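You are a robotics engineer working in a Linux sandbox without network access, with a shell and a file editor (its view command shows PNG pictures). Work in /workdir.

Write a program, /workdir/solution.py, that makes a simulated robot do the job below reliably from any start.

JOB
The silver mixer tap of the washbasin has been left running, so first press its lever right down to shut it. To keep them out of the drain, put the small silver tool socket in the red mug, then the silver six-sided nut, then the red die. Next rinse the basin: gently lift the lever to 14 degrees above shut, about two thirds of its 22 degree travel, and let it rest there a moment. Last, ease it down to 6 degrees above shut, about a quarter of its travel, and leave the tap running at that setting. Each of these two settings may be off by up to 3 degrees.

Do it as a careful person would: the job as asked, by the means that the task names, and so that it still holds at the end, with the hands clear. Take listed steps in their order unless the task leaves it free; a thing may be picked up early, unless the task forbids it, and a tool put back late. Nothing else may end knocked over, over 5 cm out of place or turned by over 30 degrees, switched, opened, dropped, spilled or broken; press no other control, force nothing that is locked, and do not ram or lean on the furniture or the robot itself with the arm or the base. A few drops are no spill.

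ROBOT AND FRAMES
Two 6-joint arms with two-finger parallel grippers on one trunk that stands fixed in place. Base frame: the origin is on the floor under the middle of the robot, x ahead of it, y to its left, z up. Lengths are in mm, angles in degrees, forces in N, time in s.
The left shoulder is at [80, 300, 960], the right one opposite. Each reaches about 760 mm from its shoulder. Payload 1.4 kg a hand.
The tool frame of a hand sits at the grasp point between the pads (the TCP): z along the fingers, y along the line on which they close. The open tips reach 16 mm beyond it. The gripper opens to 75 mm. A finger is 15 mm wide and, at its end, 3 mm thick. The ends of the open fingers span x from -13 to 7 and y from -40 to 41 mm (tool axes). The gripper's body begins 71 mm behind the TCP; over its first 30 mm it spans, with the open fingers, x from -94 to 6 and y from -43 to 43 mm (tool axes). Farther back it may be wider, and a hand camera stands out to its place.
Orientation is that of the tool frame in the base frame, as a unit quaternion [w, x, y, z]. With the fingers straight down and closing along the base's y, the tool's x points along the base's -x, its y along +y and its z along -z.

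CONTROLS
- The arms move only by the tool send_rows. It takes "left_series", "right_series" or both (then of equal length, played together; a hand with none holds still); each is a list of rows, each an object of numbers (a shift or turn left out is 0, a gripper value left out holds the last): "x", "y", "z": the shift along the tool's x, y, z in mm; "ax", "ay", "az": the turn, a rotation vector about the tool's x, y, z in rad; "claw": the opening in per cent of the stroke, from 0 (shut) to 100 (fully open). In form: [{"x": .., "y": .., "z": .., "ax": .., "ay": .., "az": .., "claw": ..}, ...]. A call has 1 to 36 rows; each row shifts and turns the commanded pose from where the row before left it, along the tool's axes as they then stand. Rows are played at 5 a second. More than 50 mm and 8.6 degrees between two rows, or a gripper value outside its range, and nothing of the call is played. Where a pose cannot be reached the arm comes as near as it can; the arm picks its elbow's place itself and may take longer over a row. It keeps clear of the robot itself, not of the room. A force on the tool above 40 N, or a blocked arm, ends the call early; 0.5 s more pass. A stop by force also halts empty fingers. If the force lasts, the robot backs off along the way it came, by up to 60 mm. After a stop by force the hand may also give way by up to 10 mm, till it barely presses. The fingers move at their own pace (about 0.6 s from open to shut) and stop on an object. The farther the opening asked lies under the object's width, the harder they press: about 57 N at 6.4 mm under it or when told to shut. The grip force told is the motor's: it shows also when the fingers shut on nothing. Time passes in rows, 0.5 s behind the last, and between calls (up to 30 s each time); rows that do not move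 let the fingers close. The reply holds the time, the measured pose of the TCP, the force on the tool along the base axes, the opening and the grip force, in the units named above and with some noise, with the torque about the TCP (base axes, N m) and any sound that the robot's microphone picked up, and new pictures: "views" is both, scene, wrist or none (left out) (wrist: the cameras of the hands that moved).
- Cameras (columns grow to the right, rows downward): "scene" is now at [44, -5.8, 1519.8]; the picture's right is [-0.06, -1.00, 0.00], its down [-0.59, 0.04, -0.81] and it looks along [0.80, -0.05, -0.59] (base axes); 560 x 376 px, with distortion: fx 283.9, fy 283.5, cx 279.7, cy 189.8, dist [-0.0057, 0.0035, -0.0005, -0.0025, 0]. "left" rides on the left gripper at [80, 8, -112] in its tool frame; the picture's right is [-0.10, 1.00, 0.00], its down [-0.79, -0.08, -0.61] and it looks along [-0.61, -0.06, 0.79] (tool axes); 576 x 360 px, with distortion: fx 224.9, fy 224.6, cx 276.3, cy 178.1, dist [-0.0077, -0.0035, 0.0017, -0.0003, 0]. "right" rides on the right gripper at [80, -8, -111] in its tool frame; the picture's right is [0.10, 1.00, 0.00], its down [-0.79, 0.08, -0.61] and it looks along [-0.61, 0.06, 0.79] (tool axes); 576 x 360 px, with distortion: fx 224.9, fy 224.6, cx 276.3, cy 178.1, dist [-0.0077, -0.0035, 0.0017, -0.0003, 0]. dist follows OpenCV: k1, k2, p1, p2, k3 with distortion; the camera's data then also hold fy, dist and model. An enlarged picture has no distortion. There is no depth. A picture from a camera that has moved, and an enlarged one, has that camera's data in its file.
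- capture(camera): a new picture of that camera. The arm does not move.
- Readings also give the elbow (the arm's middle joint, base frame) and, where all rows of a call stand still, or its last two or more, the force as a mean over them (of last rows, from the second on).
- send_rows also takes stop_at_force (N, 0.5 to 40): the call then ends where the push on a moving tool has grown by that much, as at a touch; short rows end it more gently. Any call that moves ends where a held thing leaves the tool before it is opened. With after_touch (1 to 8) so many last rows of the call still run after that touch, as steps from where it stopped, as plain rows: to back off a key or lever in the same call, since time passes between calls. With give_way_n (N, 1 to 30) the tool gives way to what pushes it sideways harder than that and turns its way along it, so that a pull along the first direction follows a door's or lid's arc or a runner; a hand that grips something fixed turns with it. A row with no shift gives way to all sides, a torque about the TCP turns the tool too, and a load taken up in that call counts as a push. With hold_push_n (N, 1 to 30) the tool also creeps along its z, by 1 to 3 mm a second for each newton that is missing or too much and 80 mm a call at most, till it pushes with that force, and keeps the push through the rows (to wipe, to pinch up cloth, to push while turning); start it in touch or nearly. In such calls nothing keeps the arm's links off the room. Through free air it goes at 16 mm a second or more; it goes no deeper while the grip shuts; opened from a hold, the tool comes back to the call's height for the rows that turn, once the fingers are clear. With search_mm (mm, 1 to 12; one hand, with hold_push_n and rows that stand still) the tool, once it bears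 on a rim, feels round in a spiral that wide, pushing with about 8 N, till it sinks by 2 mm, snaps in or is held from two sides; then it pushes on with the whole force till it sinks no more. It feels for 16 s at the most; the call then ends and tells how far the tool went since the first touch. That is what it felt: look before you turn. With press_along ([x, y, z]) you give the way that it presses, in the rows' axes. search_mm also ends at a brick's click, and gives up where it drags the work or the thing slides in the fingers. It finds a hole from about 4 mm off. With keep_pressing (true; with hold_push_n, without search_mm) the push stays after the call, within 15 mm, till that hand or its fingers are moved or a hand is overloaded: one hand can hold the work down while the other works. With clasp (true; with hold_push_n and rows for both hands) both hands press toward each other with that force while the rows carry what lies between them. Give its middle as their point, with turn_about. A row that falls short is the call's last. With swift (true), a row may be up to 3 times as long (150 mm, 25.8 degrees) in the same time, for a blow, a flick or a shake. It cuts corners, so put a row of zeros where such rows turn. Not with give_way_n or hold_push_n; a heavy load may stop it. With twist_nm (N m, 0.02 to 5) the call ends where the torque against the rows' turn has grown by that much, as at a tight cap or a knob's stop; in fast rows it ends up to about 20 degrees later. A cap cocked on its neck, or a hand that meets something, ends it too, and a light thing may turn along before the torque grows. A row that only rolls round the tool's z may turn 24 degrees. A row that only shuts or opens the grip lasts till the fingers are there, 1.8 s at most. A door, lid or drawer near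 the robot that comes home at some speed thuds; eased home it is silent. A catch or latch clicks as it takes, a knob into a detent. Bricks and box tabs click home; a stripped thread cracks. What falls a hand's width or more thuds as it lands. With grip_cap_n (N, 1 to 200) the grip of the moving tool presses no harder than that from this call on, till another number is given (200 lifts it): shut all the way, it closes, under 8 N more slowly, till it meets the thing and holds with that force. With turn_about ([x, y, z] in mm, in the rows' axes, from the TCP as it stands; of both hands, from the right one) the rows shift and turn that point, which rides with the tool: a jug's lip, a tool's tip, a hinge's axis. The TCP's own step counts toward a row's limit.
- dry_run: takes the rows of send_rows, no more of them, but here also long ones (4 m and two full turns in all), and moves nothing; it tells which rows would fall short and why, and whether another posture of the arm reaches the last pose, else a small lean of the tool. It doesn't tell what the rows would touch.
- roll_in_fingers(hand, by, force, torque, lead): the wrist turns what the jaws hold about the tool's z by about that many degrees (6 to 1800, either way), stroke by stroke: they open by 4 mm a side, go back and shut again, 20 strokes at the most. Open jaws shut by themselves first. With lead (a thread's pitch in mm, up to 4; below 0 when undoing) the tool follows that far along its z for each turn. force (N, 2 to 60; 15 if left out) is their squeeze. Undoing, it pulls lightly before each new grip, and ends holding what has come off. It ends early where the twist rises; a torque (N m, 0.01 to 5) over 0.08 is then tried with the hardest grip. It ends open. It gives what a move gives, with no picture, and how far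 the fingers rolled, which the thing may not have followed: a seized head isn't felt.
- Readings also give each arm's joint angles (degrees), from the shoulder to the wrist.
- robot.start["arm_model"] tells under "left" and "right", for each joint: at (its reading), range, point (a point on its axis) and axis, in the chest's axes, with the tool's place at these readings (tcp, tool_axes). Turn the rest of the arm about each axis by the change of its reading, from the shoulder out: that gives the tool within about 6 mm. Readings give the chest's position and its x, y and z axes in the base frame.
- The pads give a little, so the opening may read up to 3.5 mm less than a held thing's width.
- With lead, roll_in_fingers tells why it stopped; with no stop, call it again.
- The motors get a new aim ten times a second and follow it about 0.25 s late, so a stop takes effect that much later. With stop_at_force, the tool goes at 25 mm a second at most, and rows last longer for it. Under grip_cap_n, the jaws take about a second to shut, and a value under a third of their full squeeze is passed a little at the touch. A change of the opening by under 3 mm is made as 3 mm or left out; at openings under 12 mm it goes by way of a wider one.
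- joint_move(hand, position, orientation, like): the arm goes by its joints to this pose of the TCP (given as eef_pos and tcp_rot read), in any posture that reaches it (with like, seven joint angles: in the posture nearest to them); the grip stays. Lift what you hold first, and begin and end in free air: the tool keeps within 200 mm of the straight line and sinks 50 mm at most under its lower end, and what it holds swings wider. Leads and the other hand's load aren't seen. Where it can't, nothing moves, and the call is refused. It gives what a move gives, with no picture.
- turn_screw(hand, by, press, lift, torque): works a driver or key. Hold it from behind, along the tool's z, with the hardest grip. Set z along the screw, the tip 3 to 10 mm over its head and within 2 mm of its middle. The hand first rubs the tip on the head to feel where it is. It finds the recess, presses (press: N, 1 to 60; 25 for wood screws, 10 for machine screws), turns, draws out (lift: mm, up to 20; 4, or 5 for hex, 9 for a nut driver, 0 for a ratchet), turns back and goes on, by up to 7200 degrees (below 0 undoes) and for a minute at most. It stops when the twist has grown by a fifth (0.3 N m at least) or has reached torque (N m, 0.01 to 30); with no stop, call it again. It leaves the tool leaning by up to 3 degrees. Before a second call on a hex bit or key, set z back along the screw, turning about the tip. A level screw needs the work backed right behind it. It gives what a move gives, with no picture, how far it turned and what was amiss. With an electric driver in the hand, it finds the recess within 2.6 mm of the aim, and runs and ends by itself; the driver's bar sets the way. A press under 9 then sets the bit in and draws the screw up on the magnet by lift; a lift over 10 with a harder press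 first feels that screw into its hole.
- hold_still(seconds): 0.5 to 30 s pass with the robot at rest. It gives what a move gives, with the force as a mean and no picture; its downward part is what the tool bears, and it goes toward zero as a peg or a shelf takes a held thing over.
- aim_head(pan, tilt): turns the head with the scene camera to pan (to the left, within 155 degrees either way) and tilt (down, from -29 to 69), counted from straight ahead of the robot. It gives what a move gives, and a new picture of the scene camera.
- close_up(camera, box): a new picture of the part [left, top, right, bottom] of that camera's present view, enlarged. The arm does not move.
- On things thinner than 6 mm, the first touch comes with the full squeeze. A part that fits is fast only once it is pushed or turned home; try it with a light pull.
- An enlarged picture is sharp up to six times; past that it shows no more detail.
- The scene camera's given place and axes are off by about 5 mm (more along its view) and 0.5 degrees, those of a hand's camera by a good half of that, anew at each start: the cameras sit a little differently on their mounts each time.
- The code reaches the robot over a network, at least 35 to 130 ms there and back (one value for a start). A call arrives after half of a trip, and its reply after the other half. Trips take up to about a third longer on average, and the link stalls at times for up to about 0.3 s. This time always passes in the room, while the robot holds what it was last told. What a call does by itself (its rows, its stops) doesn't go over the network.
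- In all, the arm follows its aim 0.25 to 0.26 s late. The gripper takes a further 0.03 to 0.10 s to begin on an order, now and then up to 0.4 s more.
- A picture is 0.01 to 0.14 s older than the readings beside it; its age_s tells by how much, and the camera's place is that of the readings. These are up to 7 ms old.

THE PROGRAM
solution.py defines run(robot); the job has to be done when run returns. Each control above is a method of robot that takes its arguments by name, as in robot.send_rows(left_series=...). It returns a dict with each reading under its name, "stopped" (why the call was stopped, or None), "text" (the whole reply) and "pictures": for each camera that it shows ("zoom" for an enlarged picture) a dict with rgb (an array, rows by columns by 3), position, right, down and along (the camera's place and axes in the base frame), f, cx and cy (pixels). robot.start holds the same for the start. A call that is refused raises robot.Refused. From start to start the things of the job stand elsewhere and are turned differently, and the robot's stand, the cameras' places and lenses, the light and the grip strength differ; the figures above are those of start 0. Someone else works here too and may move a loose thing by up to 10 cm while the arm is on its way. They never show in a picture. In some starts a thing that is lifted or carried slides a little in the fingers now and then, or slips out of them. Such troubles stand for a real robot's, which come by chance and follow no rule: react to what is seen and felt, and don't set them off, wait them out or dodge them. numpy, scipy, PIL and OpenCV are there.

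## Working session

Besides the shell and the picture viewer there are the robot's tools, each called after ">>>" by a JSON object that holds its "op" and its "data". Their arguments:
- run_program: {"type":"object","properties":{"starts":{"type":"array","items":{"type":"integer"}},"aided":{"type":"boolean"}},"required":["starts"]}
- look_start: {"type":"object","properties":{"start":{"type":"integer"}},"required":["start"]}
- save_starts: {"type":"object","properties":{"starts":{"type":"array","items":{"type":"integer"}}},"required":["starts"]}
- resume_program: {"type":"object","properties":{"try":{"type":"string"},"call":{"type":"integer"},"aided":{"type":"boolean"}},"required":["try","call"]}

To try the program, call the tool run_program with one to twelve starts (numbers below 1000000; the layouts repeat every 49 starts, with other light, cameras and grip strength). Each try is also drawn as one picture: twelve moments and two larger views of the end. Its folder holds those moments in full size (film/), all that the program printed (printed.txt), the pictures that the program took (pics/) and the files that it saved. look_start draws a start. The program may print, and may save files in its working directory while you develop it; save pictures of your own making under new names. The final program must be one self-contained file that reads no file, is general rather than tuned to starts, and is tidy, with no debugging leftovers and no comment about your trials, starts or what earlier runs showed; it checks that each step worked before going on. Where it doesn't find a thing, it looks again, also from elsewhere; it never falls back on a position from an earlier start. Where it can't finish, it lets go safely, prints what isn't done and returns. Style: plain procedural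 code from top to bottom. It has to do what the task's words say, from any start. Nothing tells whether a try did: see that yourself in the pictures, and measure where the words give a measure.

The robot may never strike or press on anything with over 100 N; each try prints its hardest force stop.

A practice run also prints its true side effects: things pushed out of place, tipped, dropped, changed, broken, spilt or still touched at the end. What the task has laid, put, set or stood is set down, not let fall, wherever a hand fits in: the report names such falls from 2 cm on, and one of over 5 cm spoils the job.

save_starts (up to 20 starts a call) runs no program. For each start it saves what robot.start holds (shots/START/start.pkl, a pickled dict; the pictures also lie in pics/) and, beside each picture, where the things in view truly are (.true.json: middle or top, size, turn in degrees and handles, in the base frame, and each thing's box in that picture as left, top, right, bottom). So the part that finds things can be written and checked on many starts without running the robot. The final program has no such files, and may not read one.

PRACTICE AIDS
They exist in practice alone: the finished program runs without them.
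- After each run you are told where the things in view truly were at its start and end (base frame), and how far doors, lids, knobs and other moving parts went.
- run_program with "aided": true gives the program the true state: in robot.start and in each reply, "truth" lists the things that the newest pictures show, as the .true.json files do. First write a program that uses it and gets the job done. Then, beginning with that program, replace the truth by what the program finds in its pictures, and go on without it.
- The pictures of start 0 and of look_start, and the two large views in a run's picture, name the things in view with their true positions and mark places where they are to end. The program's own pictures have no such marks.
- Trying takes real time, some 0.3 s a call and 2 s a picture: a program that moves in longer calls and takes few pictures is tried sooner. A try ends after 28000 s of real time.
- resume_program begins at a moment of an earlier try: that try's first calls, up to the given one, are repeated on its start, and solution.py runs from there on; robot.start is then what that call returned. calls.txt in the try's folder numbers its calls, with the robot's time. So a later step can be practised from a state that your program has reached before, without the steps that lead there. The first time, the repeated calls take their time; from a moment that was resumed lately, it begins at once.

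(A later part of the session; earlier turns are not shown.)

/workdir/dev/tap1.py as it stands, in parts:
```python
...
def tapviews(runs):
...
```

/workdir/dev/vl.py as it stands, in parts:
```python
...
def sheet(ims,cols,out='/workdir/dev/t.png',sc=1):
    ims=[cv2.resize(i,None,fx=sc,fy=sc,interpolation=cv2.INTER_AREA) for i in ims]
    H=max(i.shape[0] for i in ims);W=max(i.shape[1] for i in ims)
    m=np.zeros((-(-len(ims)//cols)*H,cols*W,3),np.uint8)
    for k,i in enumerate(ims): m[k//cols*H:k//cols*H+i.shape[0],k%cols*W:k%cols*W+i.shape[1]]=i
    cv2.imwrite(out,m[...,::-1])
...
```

```bash
cd /workdir && cat dev/lib.py dev/vl.py dev/tap1.py dev/e7.py dev/tile.py
```

```text
import numpy as np, pickle, cv2
from scipy.spatial.transform import Rotation as Rot
from scipy.optimize import least_squares
def unit(v): v=np.asarray(v,float); return v/np.linalg.norm(v)
def rv(v): return Rot.from_rotvec(v).as_matrix()
def q2R(q): return Rot.from_quat([q[1],q[2],q[3],q[0]]).as_matrix()
def R2q(R): x,y,z,w=Rot.from_matrix(R).as_quat(); return [float(w),float(x),float(y),float(z)]
def logR(R): return Rot.from_matrix(R).as_rotvec()
def proj(p,P):
    d=np.asarray(P,float)-p['position']
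    z=d@p['along']; x=d@p['right']/z; y=d@p['down']/z
    if 'dist' in p:
        k1,k2,p1,p2,k3=p['dist']; r2=x*x+y*y; s=1+k1*r2+k2*r2*r2+k3*r2**3
        x,y=x*s+2*p1*x*y+p2*(r2+2*x*x),y*s+p1*(r2+2*y*y)+2*p2*x*y
    return np.stack([p['cx']+p['f']*x,p['cy']+p.get('fy',p['f'])*y],-1)
def fk(m,q,chest=np.array([0,0,960.])):
    R=np.eye(3); t=np.zeros(3); ax=[];pt=[]
    for a,p,q0,qi in zip(m['axis'],m['point'],m['at'],q):
        a=np.array(a,float);p=np.array(p,float)
        ax.append(R@a);pt.append(R@p+t+chest)
        Ri=rv(a*np.radians(qi-q0)); t=R@(p-Ri@p)+t; R=R@Ri
    return R@np.array(m['tcp'])+t+chest, R@np.array(m['tool_axes']).T, np.array(ax),np.array(pt)
def ik(m,P,R,q0=None):
    q=np.array(m['at'] if q0 is None else q0,float); lo,hi=np.array(m['range']).T
    for i in range(80):
        p,Rc,ax,pt=fk(m,q)
        e=np.r_[P-p,200*logR(R@Rc.T)]
        if np.linalg.norm(e)<0.05: break
        J=np.vstack([np.cross(ax,p-pt).T,200*ax.T])
        dq=np.degrees(np.linalg.solve(J.T@J+25*np.eye(7),J.T@e))
        dq*=min(1,15/np.abs(dq).max())
        q=np.clip(q+dq,lo,hi)
    return q,np.linalg.norm(e)
def toolR(az,tilt,roll=0):
    R0=np.diag([-1.,1,-1])
    return rv([0,0,np.radians(az)])@rv([0,-np.radians(tilt),0])@R0@rv([0,0,np.radians(roll)])
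class Rec:
    def __init__(s,robot):
        s.r=robot; s.log=[('start',{},robot.start)]; s.start=robot.start; s.last=dict(robot.start); s.Refused=robot.Refused
    def __getattr__(s,n):
        def f(**k):
            o=getattr(s.r,n)(**k); s.log.append((n,k,o)); s.last.update(o); return o
        return f
    def save(s): pickle.dump(s.log,open('log.pkl','wb'))
def pose(robot,h): return np.array(robot.last[h+'_eef_pos']),q2R(robot.last[h+'_tcp_rot'])
def rows_to(p0,R0,p1,R1,step=40,astep=7.5,**kw):
    w=logR(R0.T@R1); n=int(max(1,np.ceil(np.linalg.norm(p1-p0)/step),np.ceil(np.degrees(np.linalg.norm(w))/astep)))
    rows=[];R=R0
    for i in range(n):
        d=R.T@(p1-p0)/n
        rows.append(dict(x=float(d[0]),y=float(d[1]),z=float(d[2]),ax=float(w[0]/n),ay=float(w[1]/n),az=float(w[2]/n),**kw)); R=R@rv(w/n)
    return rows
def go(robot,h,p,R,step=40,views='none',claw=None,**kw):
    p0,R0=pose(robot,h); rows=rows_to(p0,R0,np.array(p,float),R,step)
    if claw is not None: rows[0]['claw']=claw
    o=robot.send_rows(**{h+'_series':rows+[{}]},views=views,**kw)
    p1,R1=pose(robot,h)
    print('go',h,np.round(p,1),'err',np.round(p1-p,1),np.round(np.degrees(logR(R1@R.T)),1),'F',o[h+'_ft_force'],o['stopped'],[l for l in o['text'].split('\n') if 'reach' in l])
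    return o
def zoom(robot,cam,pic,P,w):
    u,v=proj(pic,P); H,W=pic['rgb'].shape[:2]; h=w*H/W
    l=int(np.clip(u-w/2,0,W-w));t=int(np.clip(v-h/2,0,H-h))
    return robot.close_up(camera=cam,box=[l,t,int(l+w),int(t+h)])['pictures']['zoom']
QC={}
def jmove(robot,h,q,step=40,claw=None,views='none',tail=1,**kw):
    m=robot.start['arm_model'][h]; q0=QC.setdefault(h,np.array(m['at']))
    ps=[fk(m,q0+(q-q0)*t)[:2] for t in np.linspace(0,1,9)]
    n=max(1,int(np.ceil(8*max(max(np.linalg.norm(a[0]-b[0])/step,np.degrees(np.linalg.norm(logR(a[1].T@b[1])))/7.5) for a,b in zip(ps,ps[1:])))))
    ps=[fk(m,q0+(q-q0)*t)[:2] for t in np.linspace(0,1,n+1)]
    rows=[]
    for (p0,R0),(p1,R1) in zip(ps,ps[1:]):
        d=R0.T@(p1-p0); w=logR(R0.T@R1); rows.append(dict(zip(('x','y','z','ax','ay','az'),map(float,np.r_[d,w]))))
    if claw is not None: rows[0]['claw']=claw
    rows+=[{}]*tail
    for i in range(0,len(rows),36):
        o=robot.send_rows(**{h+'_series':rows[i:i+36]},views=views if i+36>=len(rows) else 'none',**kw)
    QC[h]=q.copy()
    if o['stopped'] or 'reach' in o['text']:
        print('STOP',o['stopped'],[l for l in o['text'].split('\n') if 'reach' in l]); QC[h]=np.array(o[h+'_joint angles'])
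    return o
def pmove(robot,h,p,R,**kw):
    m=robot.start['arm_model'][h]; q,e=ik(m,np.array(p,float),R,QC.get(h))
    if e>2: print('IK',e,p)
    return jmove(robot,h,q,**kw)
import numpy as np, cv2, pickle, sys, json, glob, time
from scipy.spatial.transform import Rotation
np.set_printoptions(precision=1,suppress=True,linewidth=200)
for f in ('a_geom','b_fit'): exec(open(f'/workdir/src/{f}.py').read())
def overlay(pic,outline,col=(0,255,0),im=None,sc=1):
    if im is None: im=cv2.resize(pic['rgb'],None,fx=sc,fy=sc,interpolation=cv2.INTER_CUBIC)
    e=project(pic,outline); w=drawn(pic,outline)[2]
    for (a,b),k in zip(e,w):
        if k>1e-6 and np.abs(a).max()<3000: cv2.line(im,tuple(np.int32(((a+.5)*sc-.5)*16)),tuple(np.int32(((b+.5)*sc-.5)*16)),col,1,cv2.LINE_AA,4)
    return im
def sheet(ims,cols,out='/workdir/dev/t.png',sc=1):
    ims=[cv2.resize(i,None,fx=sc,fy=sc,interpolation=cv2.INTER_AREA) for i in ims]
    H=max(i.shape[0] for i in ims);W=max(i.shape[1] for i in ims)
    m=np.zeros((-(-len(ims)//cols)*H,cols*W,3),np.uint8)
    for k,i in enumerate(ims): m[k//cols*H:k//cols*H+i.shape[0],k%cols*W:k%cols*W+i.shape[1]]=i
    cv2.imwrite(out,m[...,::-1])
def crop(im,c,w,h):
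    l=int(np.clip(c[0]-w/2,0,max(0,im.shape[1]-w)));t=int(np.clip(c[1]-h/2,0,max(0,im.shape[0]-h))); return im[t:t+h,l:l+w]
def load(run):
    """list of views: dict(cam, zoom, pic, state, truth)"""
    L=pickle.load(open(f'/workdir/runs/{run}/log.pkl','rb')); st={}; T={}; V=[]
    for i,(n,k,o) in enumerate(L):
        st={**st,**{a:b for a,b in o.items() if a!='pictures'}}
        T={**T,**{t['name']:t for t in o.get('truth',[])}}
        for c,p in o.get('pictures',{}).items():
            V.append(dict(cam=k['camera'] if c=='zoom' else c,zoom=c=='zoom',pic=p,st=st,T=T,i=i,run=run))
    for v in V: v['T']={**T,**v['T']}
    return V
def tapframe(T):
    t=T['tap lever']; F=unit(np.cross(UP,t['axis'])); return np.array(t['pivot']),turn([0,0,heading(F)])
def handpose(v):
    q=v['st'][v['cam']+'_tcp_rot']; return np.array(v['st'][v['cam']+'_eef_pos']),Rotation.from_quat(np.roll(q,-1)).as_matrix()
def finger_mask(v):
    p,R=handpose(v); w=v['st'][v['cam']+'_gripper_width']/2; m=np.zeros(v['pic']['rgb'].shape[:2],np.uint8)
    for s in (1,-1):
        for a,b in (((16,-5,0,3),(-14,-35,1,8.5)),((-14,-35,1,8.5),(-60,-96,3,28))):
            P=[(x,s*(w+y),z) for z,x0,y0,y1 in (a,b) for x in (x0,6.5) for y in (y0,y1)]
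            cv2.fillConvexPoly(m,cv2.convexHull(np.int32(project(v['pic'],p+np.array(P)@R.T))),1)
    P=[(x,y,z) for x in (-96,6.5) for y in (-47,47) for z in (-60,-100)]
    cv2.fillConvexPoly(m,cv2.convexHull(np.int32(project(v['pic'],p+np.array(P)@R.T))),1)
    r=int(v['pic']['f']*0.03)
    v['pic']['hidden']=cv2.dilate(m,cv2.getStructuringElement(cv2.MORPH_ELLIPSE,(2*r+1,2*r+1)))>0
from vl import *
S0=dict(rb=23.5,zb=-6,rc=24,zc0=-3,zc1=17,zt=21,rt=20,lw=11,lt=3.5,l0=-15,l1=86,lz=22,ls=10,rs=13.5,sz=-30,sa=8,sl=118,rf=27,bx=0)
def tap(eye,angle,S):
    parts=[placed(lambda e:tube(e,S['rb'],-128,S['zb'],0,0.7,12),eye,np.array([S['bx'],0,0]),np.eye(3)),
      placed(lambda e:tube(e,S['rf'],-135,-130,0.7,0,8),eye,np.array([S['bx'],0,0]),np.eye(3)),
      placed(lambda e:tube(e,S['rs'],32,S['sl'],0,1,12),eye,np.array([0,0,S['sz']]),turn([0,90+S['sa'],0]))]
    def lever(e):
        return np.concatenate([tube(e,S['rc'],S['zc0'],S['zc1'],1,0,10),
           placed(lambda e2:prism(e2,[(S['l0'],-S['lw']),(S['l1'],-S['lw']),(S['l1'],S['lw']),(S['l0'],S['lw'])],-S['lt'],S['lt'],n=8,trim=.03),e,np.array([0,0,S['lz']]),turn([0,-S['ls'],0]))])
    parts.append(placed(lever,eye,np.zeros(3),turn([0,-angle,0])))
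    return np.concatenate(parts)
def tapviews(runs):
    out=[]
    for r in runs:
        V=load(r)
        for v in V:
            if not v['zoom']: continue
            p,R=tapframe(v['T'])
            if in_view(v['pic'],project(v['pic'],p),30) and v['pic']['f']>400 and (v['pic']['f']>1200 or v['cam']!='scene') and np.linalg.norm(v['pic']['position']-p)<(1200 if v['cam']=='scene' else 450) and (v['cam']=='scene' or handpose(v)[1][2,2]>-0.3):
                if v['cam']!='scene': finger_mask(v)
                out.append(v)
    return out
def initial(v,S):
    pic=v['pic']; p,R=tapframe(v['T']); ang=v['T']['tap lever']['now']; best=(-1,)
    eye=pic['position']; sc=v['cam']=='scene'
    for k in ([1] if sc else [.92,.96,1,1.04,1.08]):
      for r in ([0] if sc else [-4,-2,0,2,4]):
        p1=eye+(p-eye)*k; R1=turn(pic['along']*r)@R
        m=match_map(pic,placed(lambda e:tap(e,ang,S),eye,p1,R1),p1); i,j=np.unravel_index(m.argmax(),m.shape)
        if m[i,j]>best[0]: best=(m[i,j],eye+ray(pic,2*j,2*i)*((p1-eye)@pic['along']),R1)
    return np.r_[best[1]-p,turn_of(best[2]@R.T)]
if __name__=='__main__':
    V=tapviews(['005_start0','011_start10','011_start2'])
    ims=[]
    for v in V[:12]:
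        p,R=tapframe(v['T']); ang=v['T']['tap lever']['now']
        x=initial(v,S0)
        f=lambda x,pic:placed(lambda e:tap(e,ang,S0),pic['position'],p+x[:3],turn(x[3:])@R)
        x,s=fit([v['pic']],f,x,np.zeros(6),[6,6,6,.5,.5,.5] if v['cam']=='scene' else [15,15,15,4,4,4]); print(v['cam'],x,round(s,2))
        ims.append(overlay(v['pic'],f(x,v['pic'])))
    sheet(ims,3)
def run(robot):
    robot=Rec(robot)
    try: main(robot)
    finally: robot.save()
def main(robot):
    Y={'left':300,'right':-300}
    for h in Y:
        p,R=pose(robot,h)
        pmove(robot,h,p+[0,0,40],R); pmove(robot,h,p+[0,0,100],R)
        pmove(robot,h,[330,Y[h],990],toolR(0,45),claw=50)
    T={t['name']:t for t in robot.start['truth']}
    piv=np.array(T['tap lever']['pivot']); a=np.array(T['tap lever']['axis']); F=unit(np.cross([0,0,1],a)); a=unit(a)
    robot.aim_head(pan=-10,tilt=45)
    c=piv+200*F+60*a
    o=robot.aim_head(pan=float(np.degrees(np.arctan2(c[1],c[0]))),tilt=45); sc=o['pictures']['scene']
    T.update({t['name']:t for t in o['truth']})
    zoom(robot,'scene',sc,piv+[0,0,-40]+30*F,90)
    for s in (300,150,0): zoom(robot,'scene',sc,piv+[0,0,-125]+350*F+s*a,95)
    zoom(robot,'scene',sc,piv+[0,0,-135]+200*F+200*a,200)
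    zoom(robot,'scene',sc,piv+[0,0,-135]+200*F-200*a,200)
    M=np.array(T['mug']['centre'])
    h=min(Y,key=lambda h:np.hypot(M[0]-60,M[1]-Y[h]))
    m=robot.start['arm_model'][h]; G=np.array([2,0,13.])
    def reach(P):
        az=np.degrees(np.arctan2(P[1]-Y[h],P[0]-60))
        for tilt in range(25,90,5):
            R=toolR(az,tilt); q,e=ik(m,P-R@G,R)
            if e<1 and q[3]>22: return R
    for name in ('socket','nut','dice'):
        C=np.array(T[name]['centre'])
        R=reach(np.r_[C[:2],900]); R1=reach(np.r_[C[:2],990])
        pmove(robot,h,np.r_[C[:2],990]-R1@G,R1)
        for z in (935,903):
            R=reach(np.r_[C[:2],z])
            o=pmove(robot,h,np.r_[C[:2],z]-R@G,R,views='wrist',step=20)
            zoom(robot,h,o['pictures'][h],C,200)
        pmove(robot,h,np.r_[C[:2],990]-R1@G,R1)
    for z in (1020,985):
        P=np.r_[M[:2],z]; R=reach(P)
        o=pmove(robot,h,P-R@G,R,views='wrist'); zoom(robot,h,o['pictures'][h],M+[0,0,30],300)
    pmove(robot,h,[330,Y[h],1020],toolR(0,45))
    h='right'
    tip=piv+70*F+[0,0,58]
    az=np.degrees(np.arctan2(piv[1]+300,piv[0]-60)); az=(az+np.degrees(np.arctan2(-F[1],-F[0])))/2
    R=toolR(az,85,90)
    for back in (130,60):
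        o=pmove(robot,h,tip-R@[0,0,back],R,views='wrist'); zoom(robot,h,o['pictures'][h],piv+30*F,280)
import sys,cv2,numpy as np
# usage: tile.py out cols scale files...
out,cols,sc=sys.argv[1],int(sys.argv[2]),float(sys.argv[3])
ims=[]
for f in sys.argv[4:]:
    im=cv2.imread(f); im=cv2.resize(im,None,fx=sc,fy=sc,interpolation=cv2.INTER_CUBIC if sc>1 else cv2.INTER_AREA)
    cv2.putText(im,'/'.join(f.split('/')[-3::2])[:-4],(3,14),0,0.45,(255,0,0),1); ims.append(im)
H=max(i.shape[0] for i in ims);W=max(i.shape[1] for i in ims)
rows=-(-len(ims)//cols); m=np.zeros((rows*H,cols*W,3),np.uint8)
for k,i in enumerate(ims): m[k//cols*H:k//cols*H+i.shape[0],k%cols*W:k%cols*W+i.shape[1]]=i
cv2.imwrite(out,m)
```

```bash
cd /workdir/dev && time python tap1.py
```

```text
right [15.6 13.   1.7  1.2  1.1  1.5] 0.4
scene [ 2.2 -1.5 -0.2 -0.1 -0.  -0.1] 0.36
right [ 7.3  3.6  3.4  0.9 -0.   2.4] 0.41
scene [-1.4 -1.9  2.1  0.1 -0.1  0. ] 0.33
right [16.2 -6.6 -4.8  1.1 -1.4  0.2] 0.33
scene [ 2.5 -1.7 -0.6 -0.1 -0.1 -0.1] 0.31
right [13.4 12.2 -4.5  0.3  0.  -0.2] 0.36
scene [-23.8  25.8 -39.2  -0.   -0.3  -0.1] 0.28
scene [ 2.3 -9.   0.6 -0.2 -0.1 -0.1] 0.34
right [ 23.7  -7.1 -14.6  -1.7   0.6   0.8] 0.34
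right [ 21.5  -5.8 -14.7  -1.9   0.9   0.9] 0.33
scene [-2.4  1.3 -9.3  0.2 -0.  -0.1] 0.34
real	0m2.533s
user	0m2.599s
sys	0m0.103s
```

View /workdir/dev/t.png

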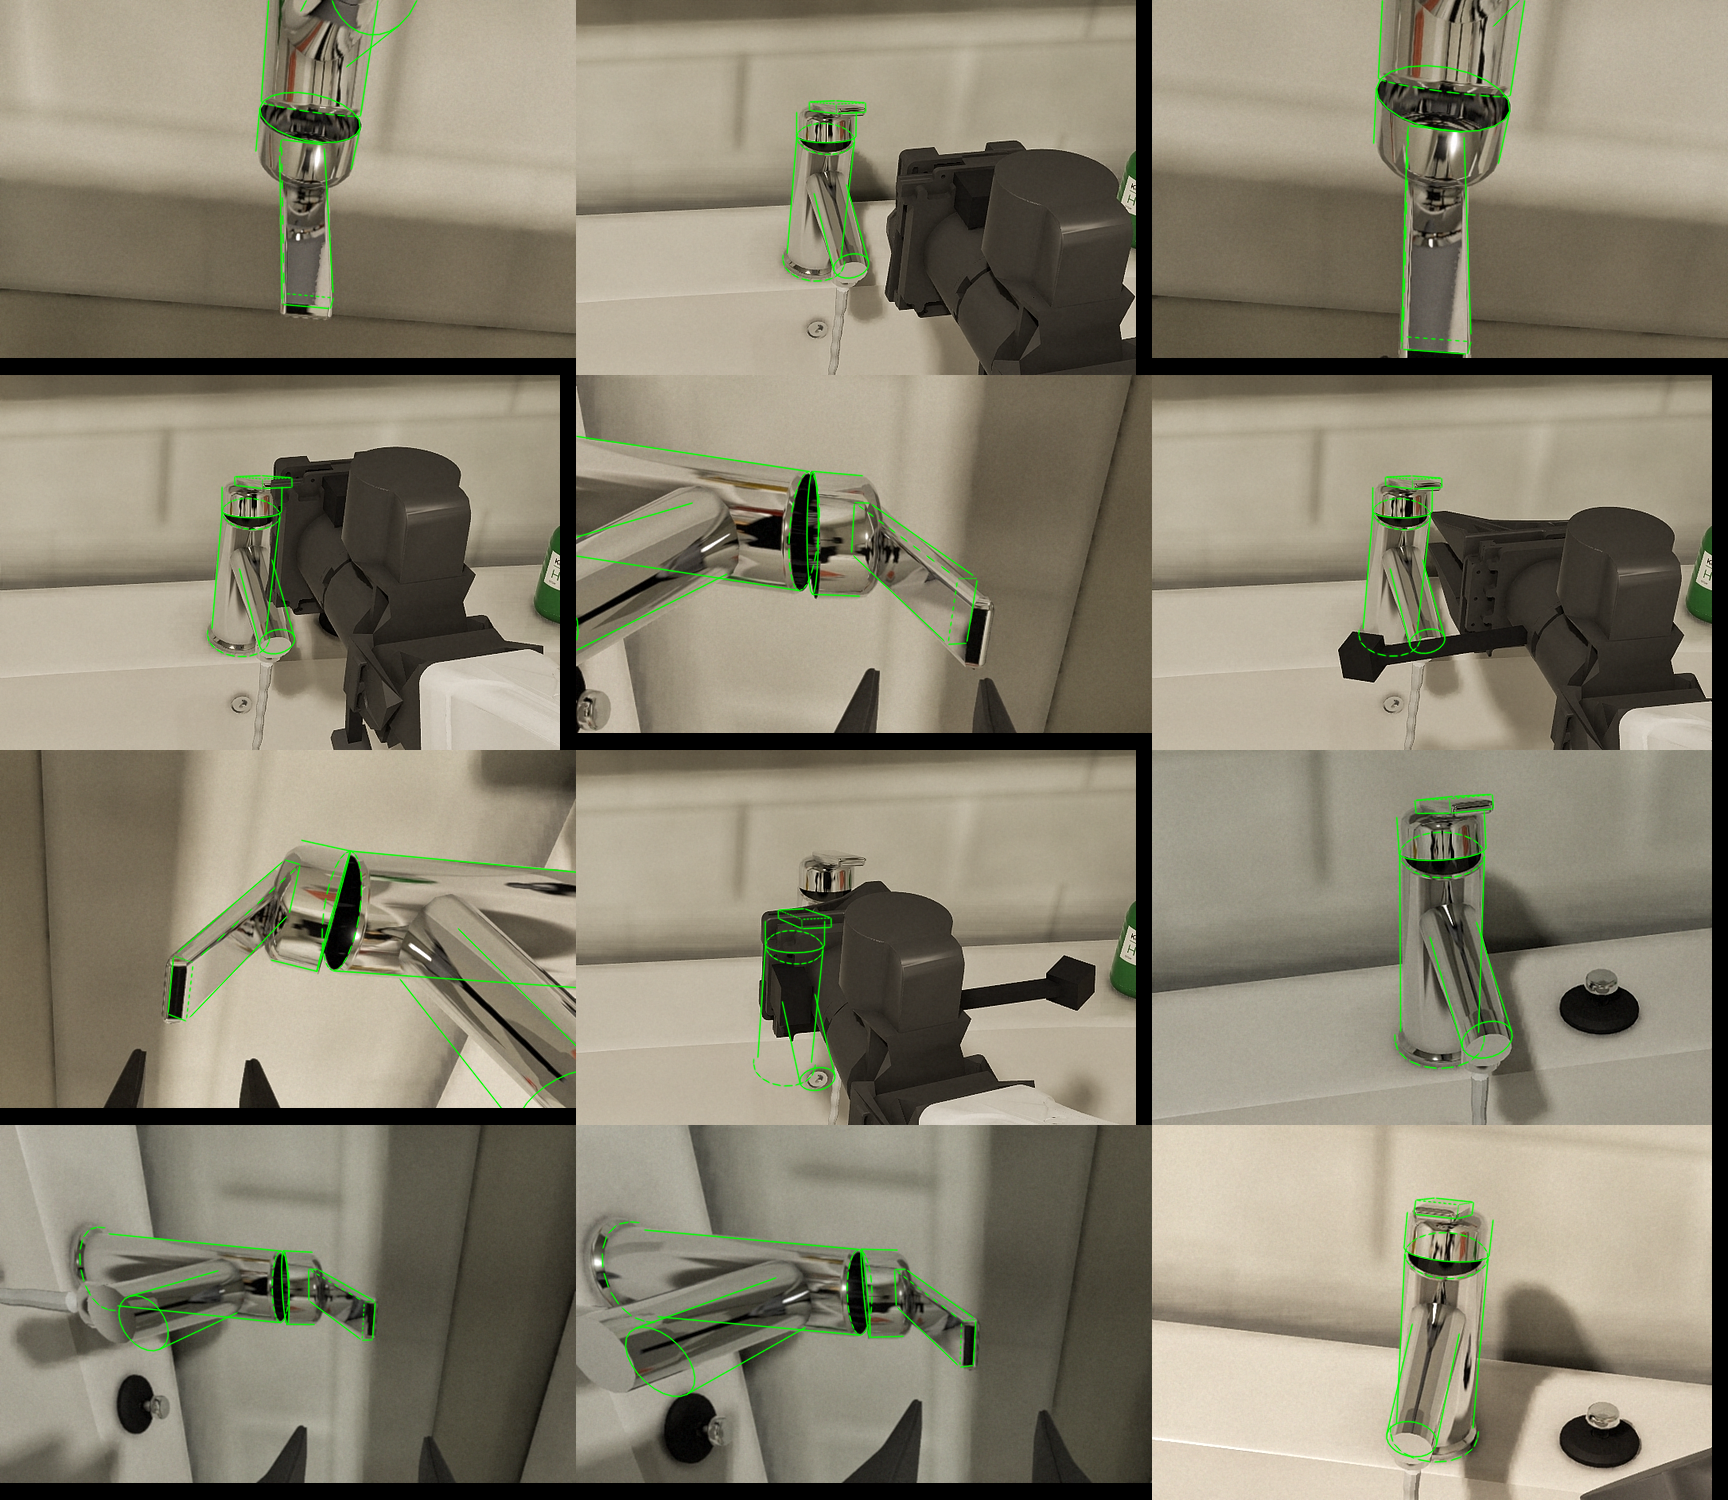

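View /workdir/start0/pics/000_scene.png

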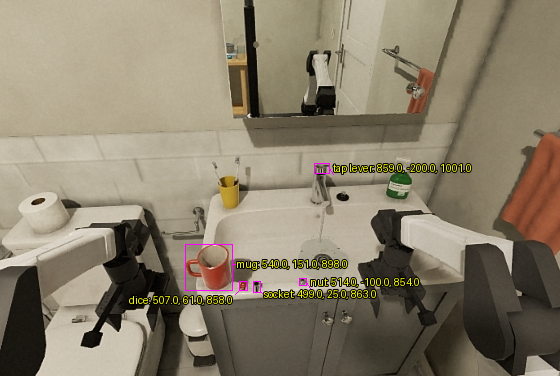

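```bash
cd /workdir/dev && cat > v1.py <<'E'
from tap1 import *
V=tapviews(['005_start0','011_start10','011_start2','011_start16','011_start5','008_start0'])
for i,v in enumerate(V): print(i,v['run'],v['cam'],v['i'],round(v['pic']['f']),v['T']['tap lever']['now'])
print(V[0]['T']['tap lever'])
sheet([V[i]['pic']['rgb'] for i in (4,6,10,8)],2,sc=1.6)
E
python v1.py
```

```text
0 005_start0 right 23 634 20.0
1 005_start0 scene 24 1219 20.0
2 005_start0 right 27 635 20.0
3 005_start0 scene 28 1219 20.0
4 005_start0 right 31 637 20.0
5 005_start0 scene 32 1219 20.0
6 005_start0 right 36 636 20.0
7 005_start0 scene 37 1219 20.0
8 011_start10 scene 9 1766 20.0
9 011_start10 right 39 450 20.0
10 011_start10 right 41 450 20.0
11 011_start2 scene 9 1707 20.0
12 011_start2 right 39 450 20.0
13 011_start2 right 41 451 20.0
14 011_start16 scene 9 1445 20.0
15 011_start16 right 39 449 20.0
16 011_start16 right 41 451 20.0
17 011_start5 scene 9 1447 20.0
18 011_start5 right 39 450 20.0
19 011_start5 right 41 451 20.0
20 008_start0 right 6 636 20.0
21 008_start0 scene 7 1762 20.0
22 008_start0 right 10 532 20.0
23 008_start0 scene 11 1762 20.0
24 008_start0 right 15 533 19.8
25 008_start0 scene 16 1762 19.8
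26 008_start0 right 20 533 1.1
27 008_start0 scene 21 1762 1.1
28 008_start0 right 25 533 -0.0
29 008_start0 scene 26 1762 -0.0
30 008_start0 right 28 533 -0.0
31 008_start0 scene 29 1762 -0.0
32 008_start0 right 33 533 -0.0
33 008_start0 scene 34 1762 -0.0
34 008_start0 right 38 532 0.1
35 008_start0 scene 39 1762 0.1
36 008_start0 right 43 531 10.5
37 008_start0 scene 44 1762 10.5
38 008_start0 right 47 532 22.0
39 008_start0 scene 48 1762 22.0
{'name': 'tap lever', 'centre': [859.0, -200.0, 1001.0], 'handles': [[811.0, -201.0, 1037.0]], 'moves': 'turns', 'axis': [-0.02, 1.0, 0.0], 'pivot': [873.0, -200.0, 985.0], 'now': 20.0, 'shut_open': [0.0, 22.0]}
```

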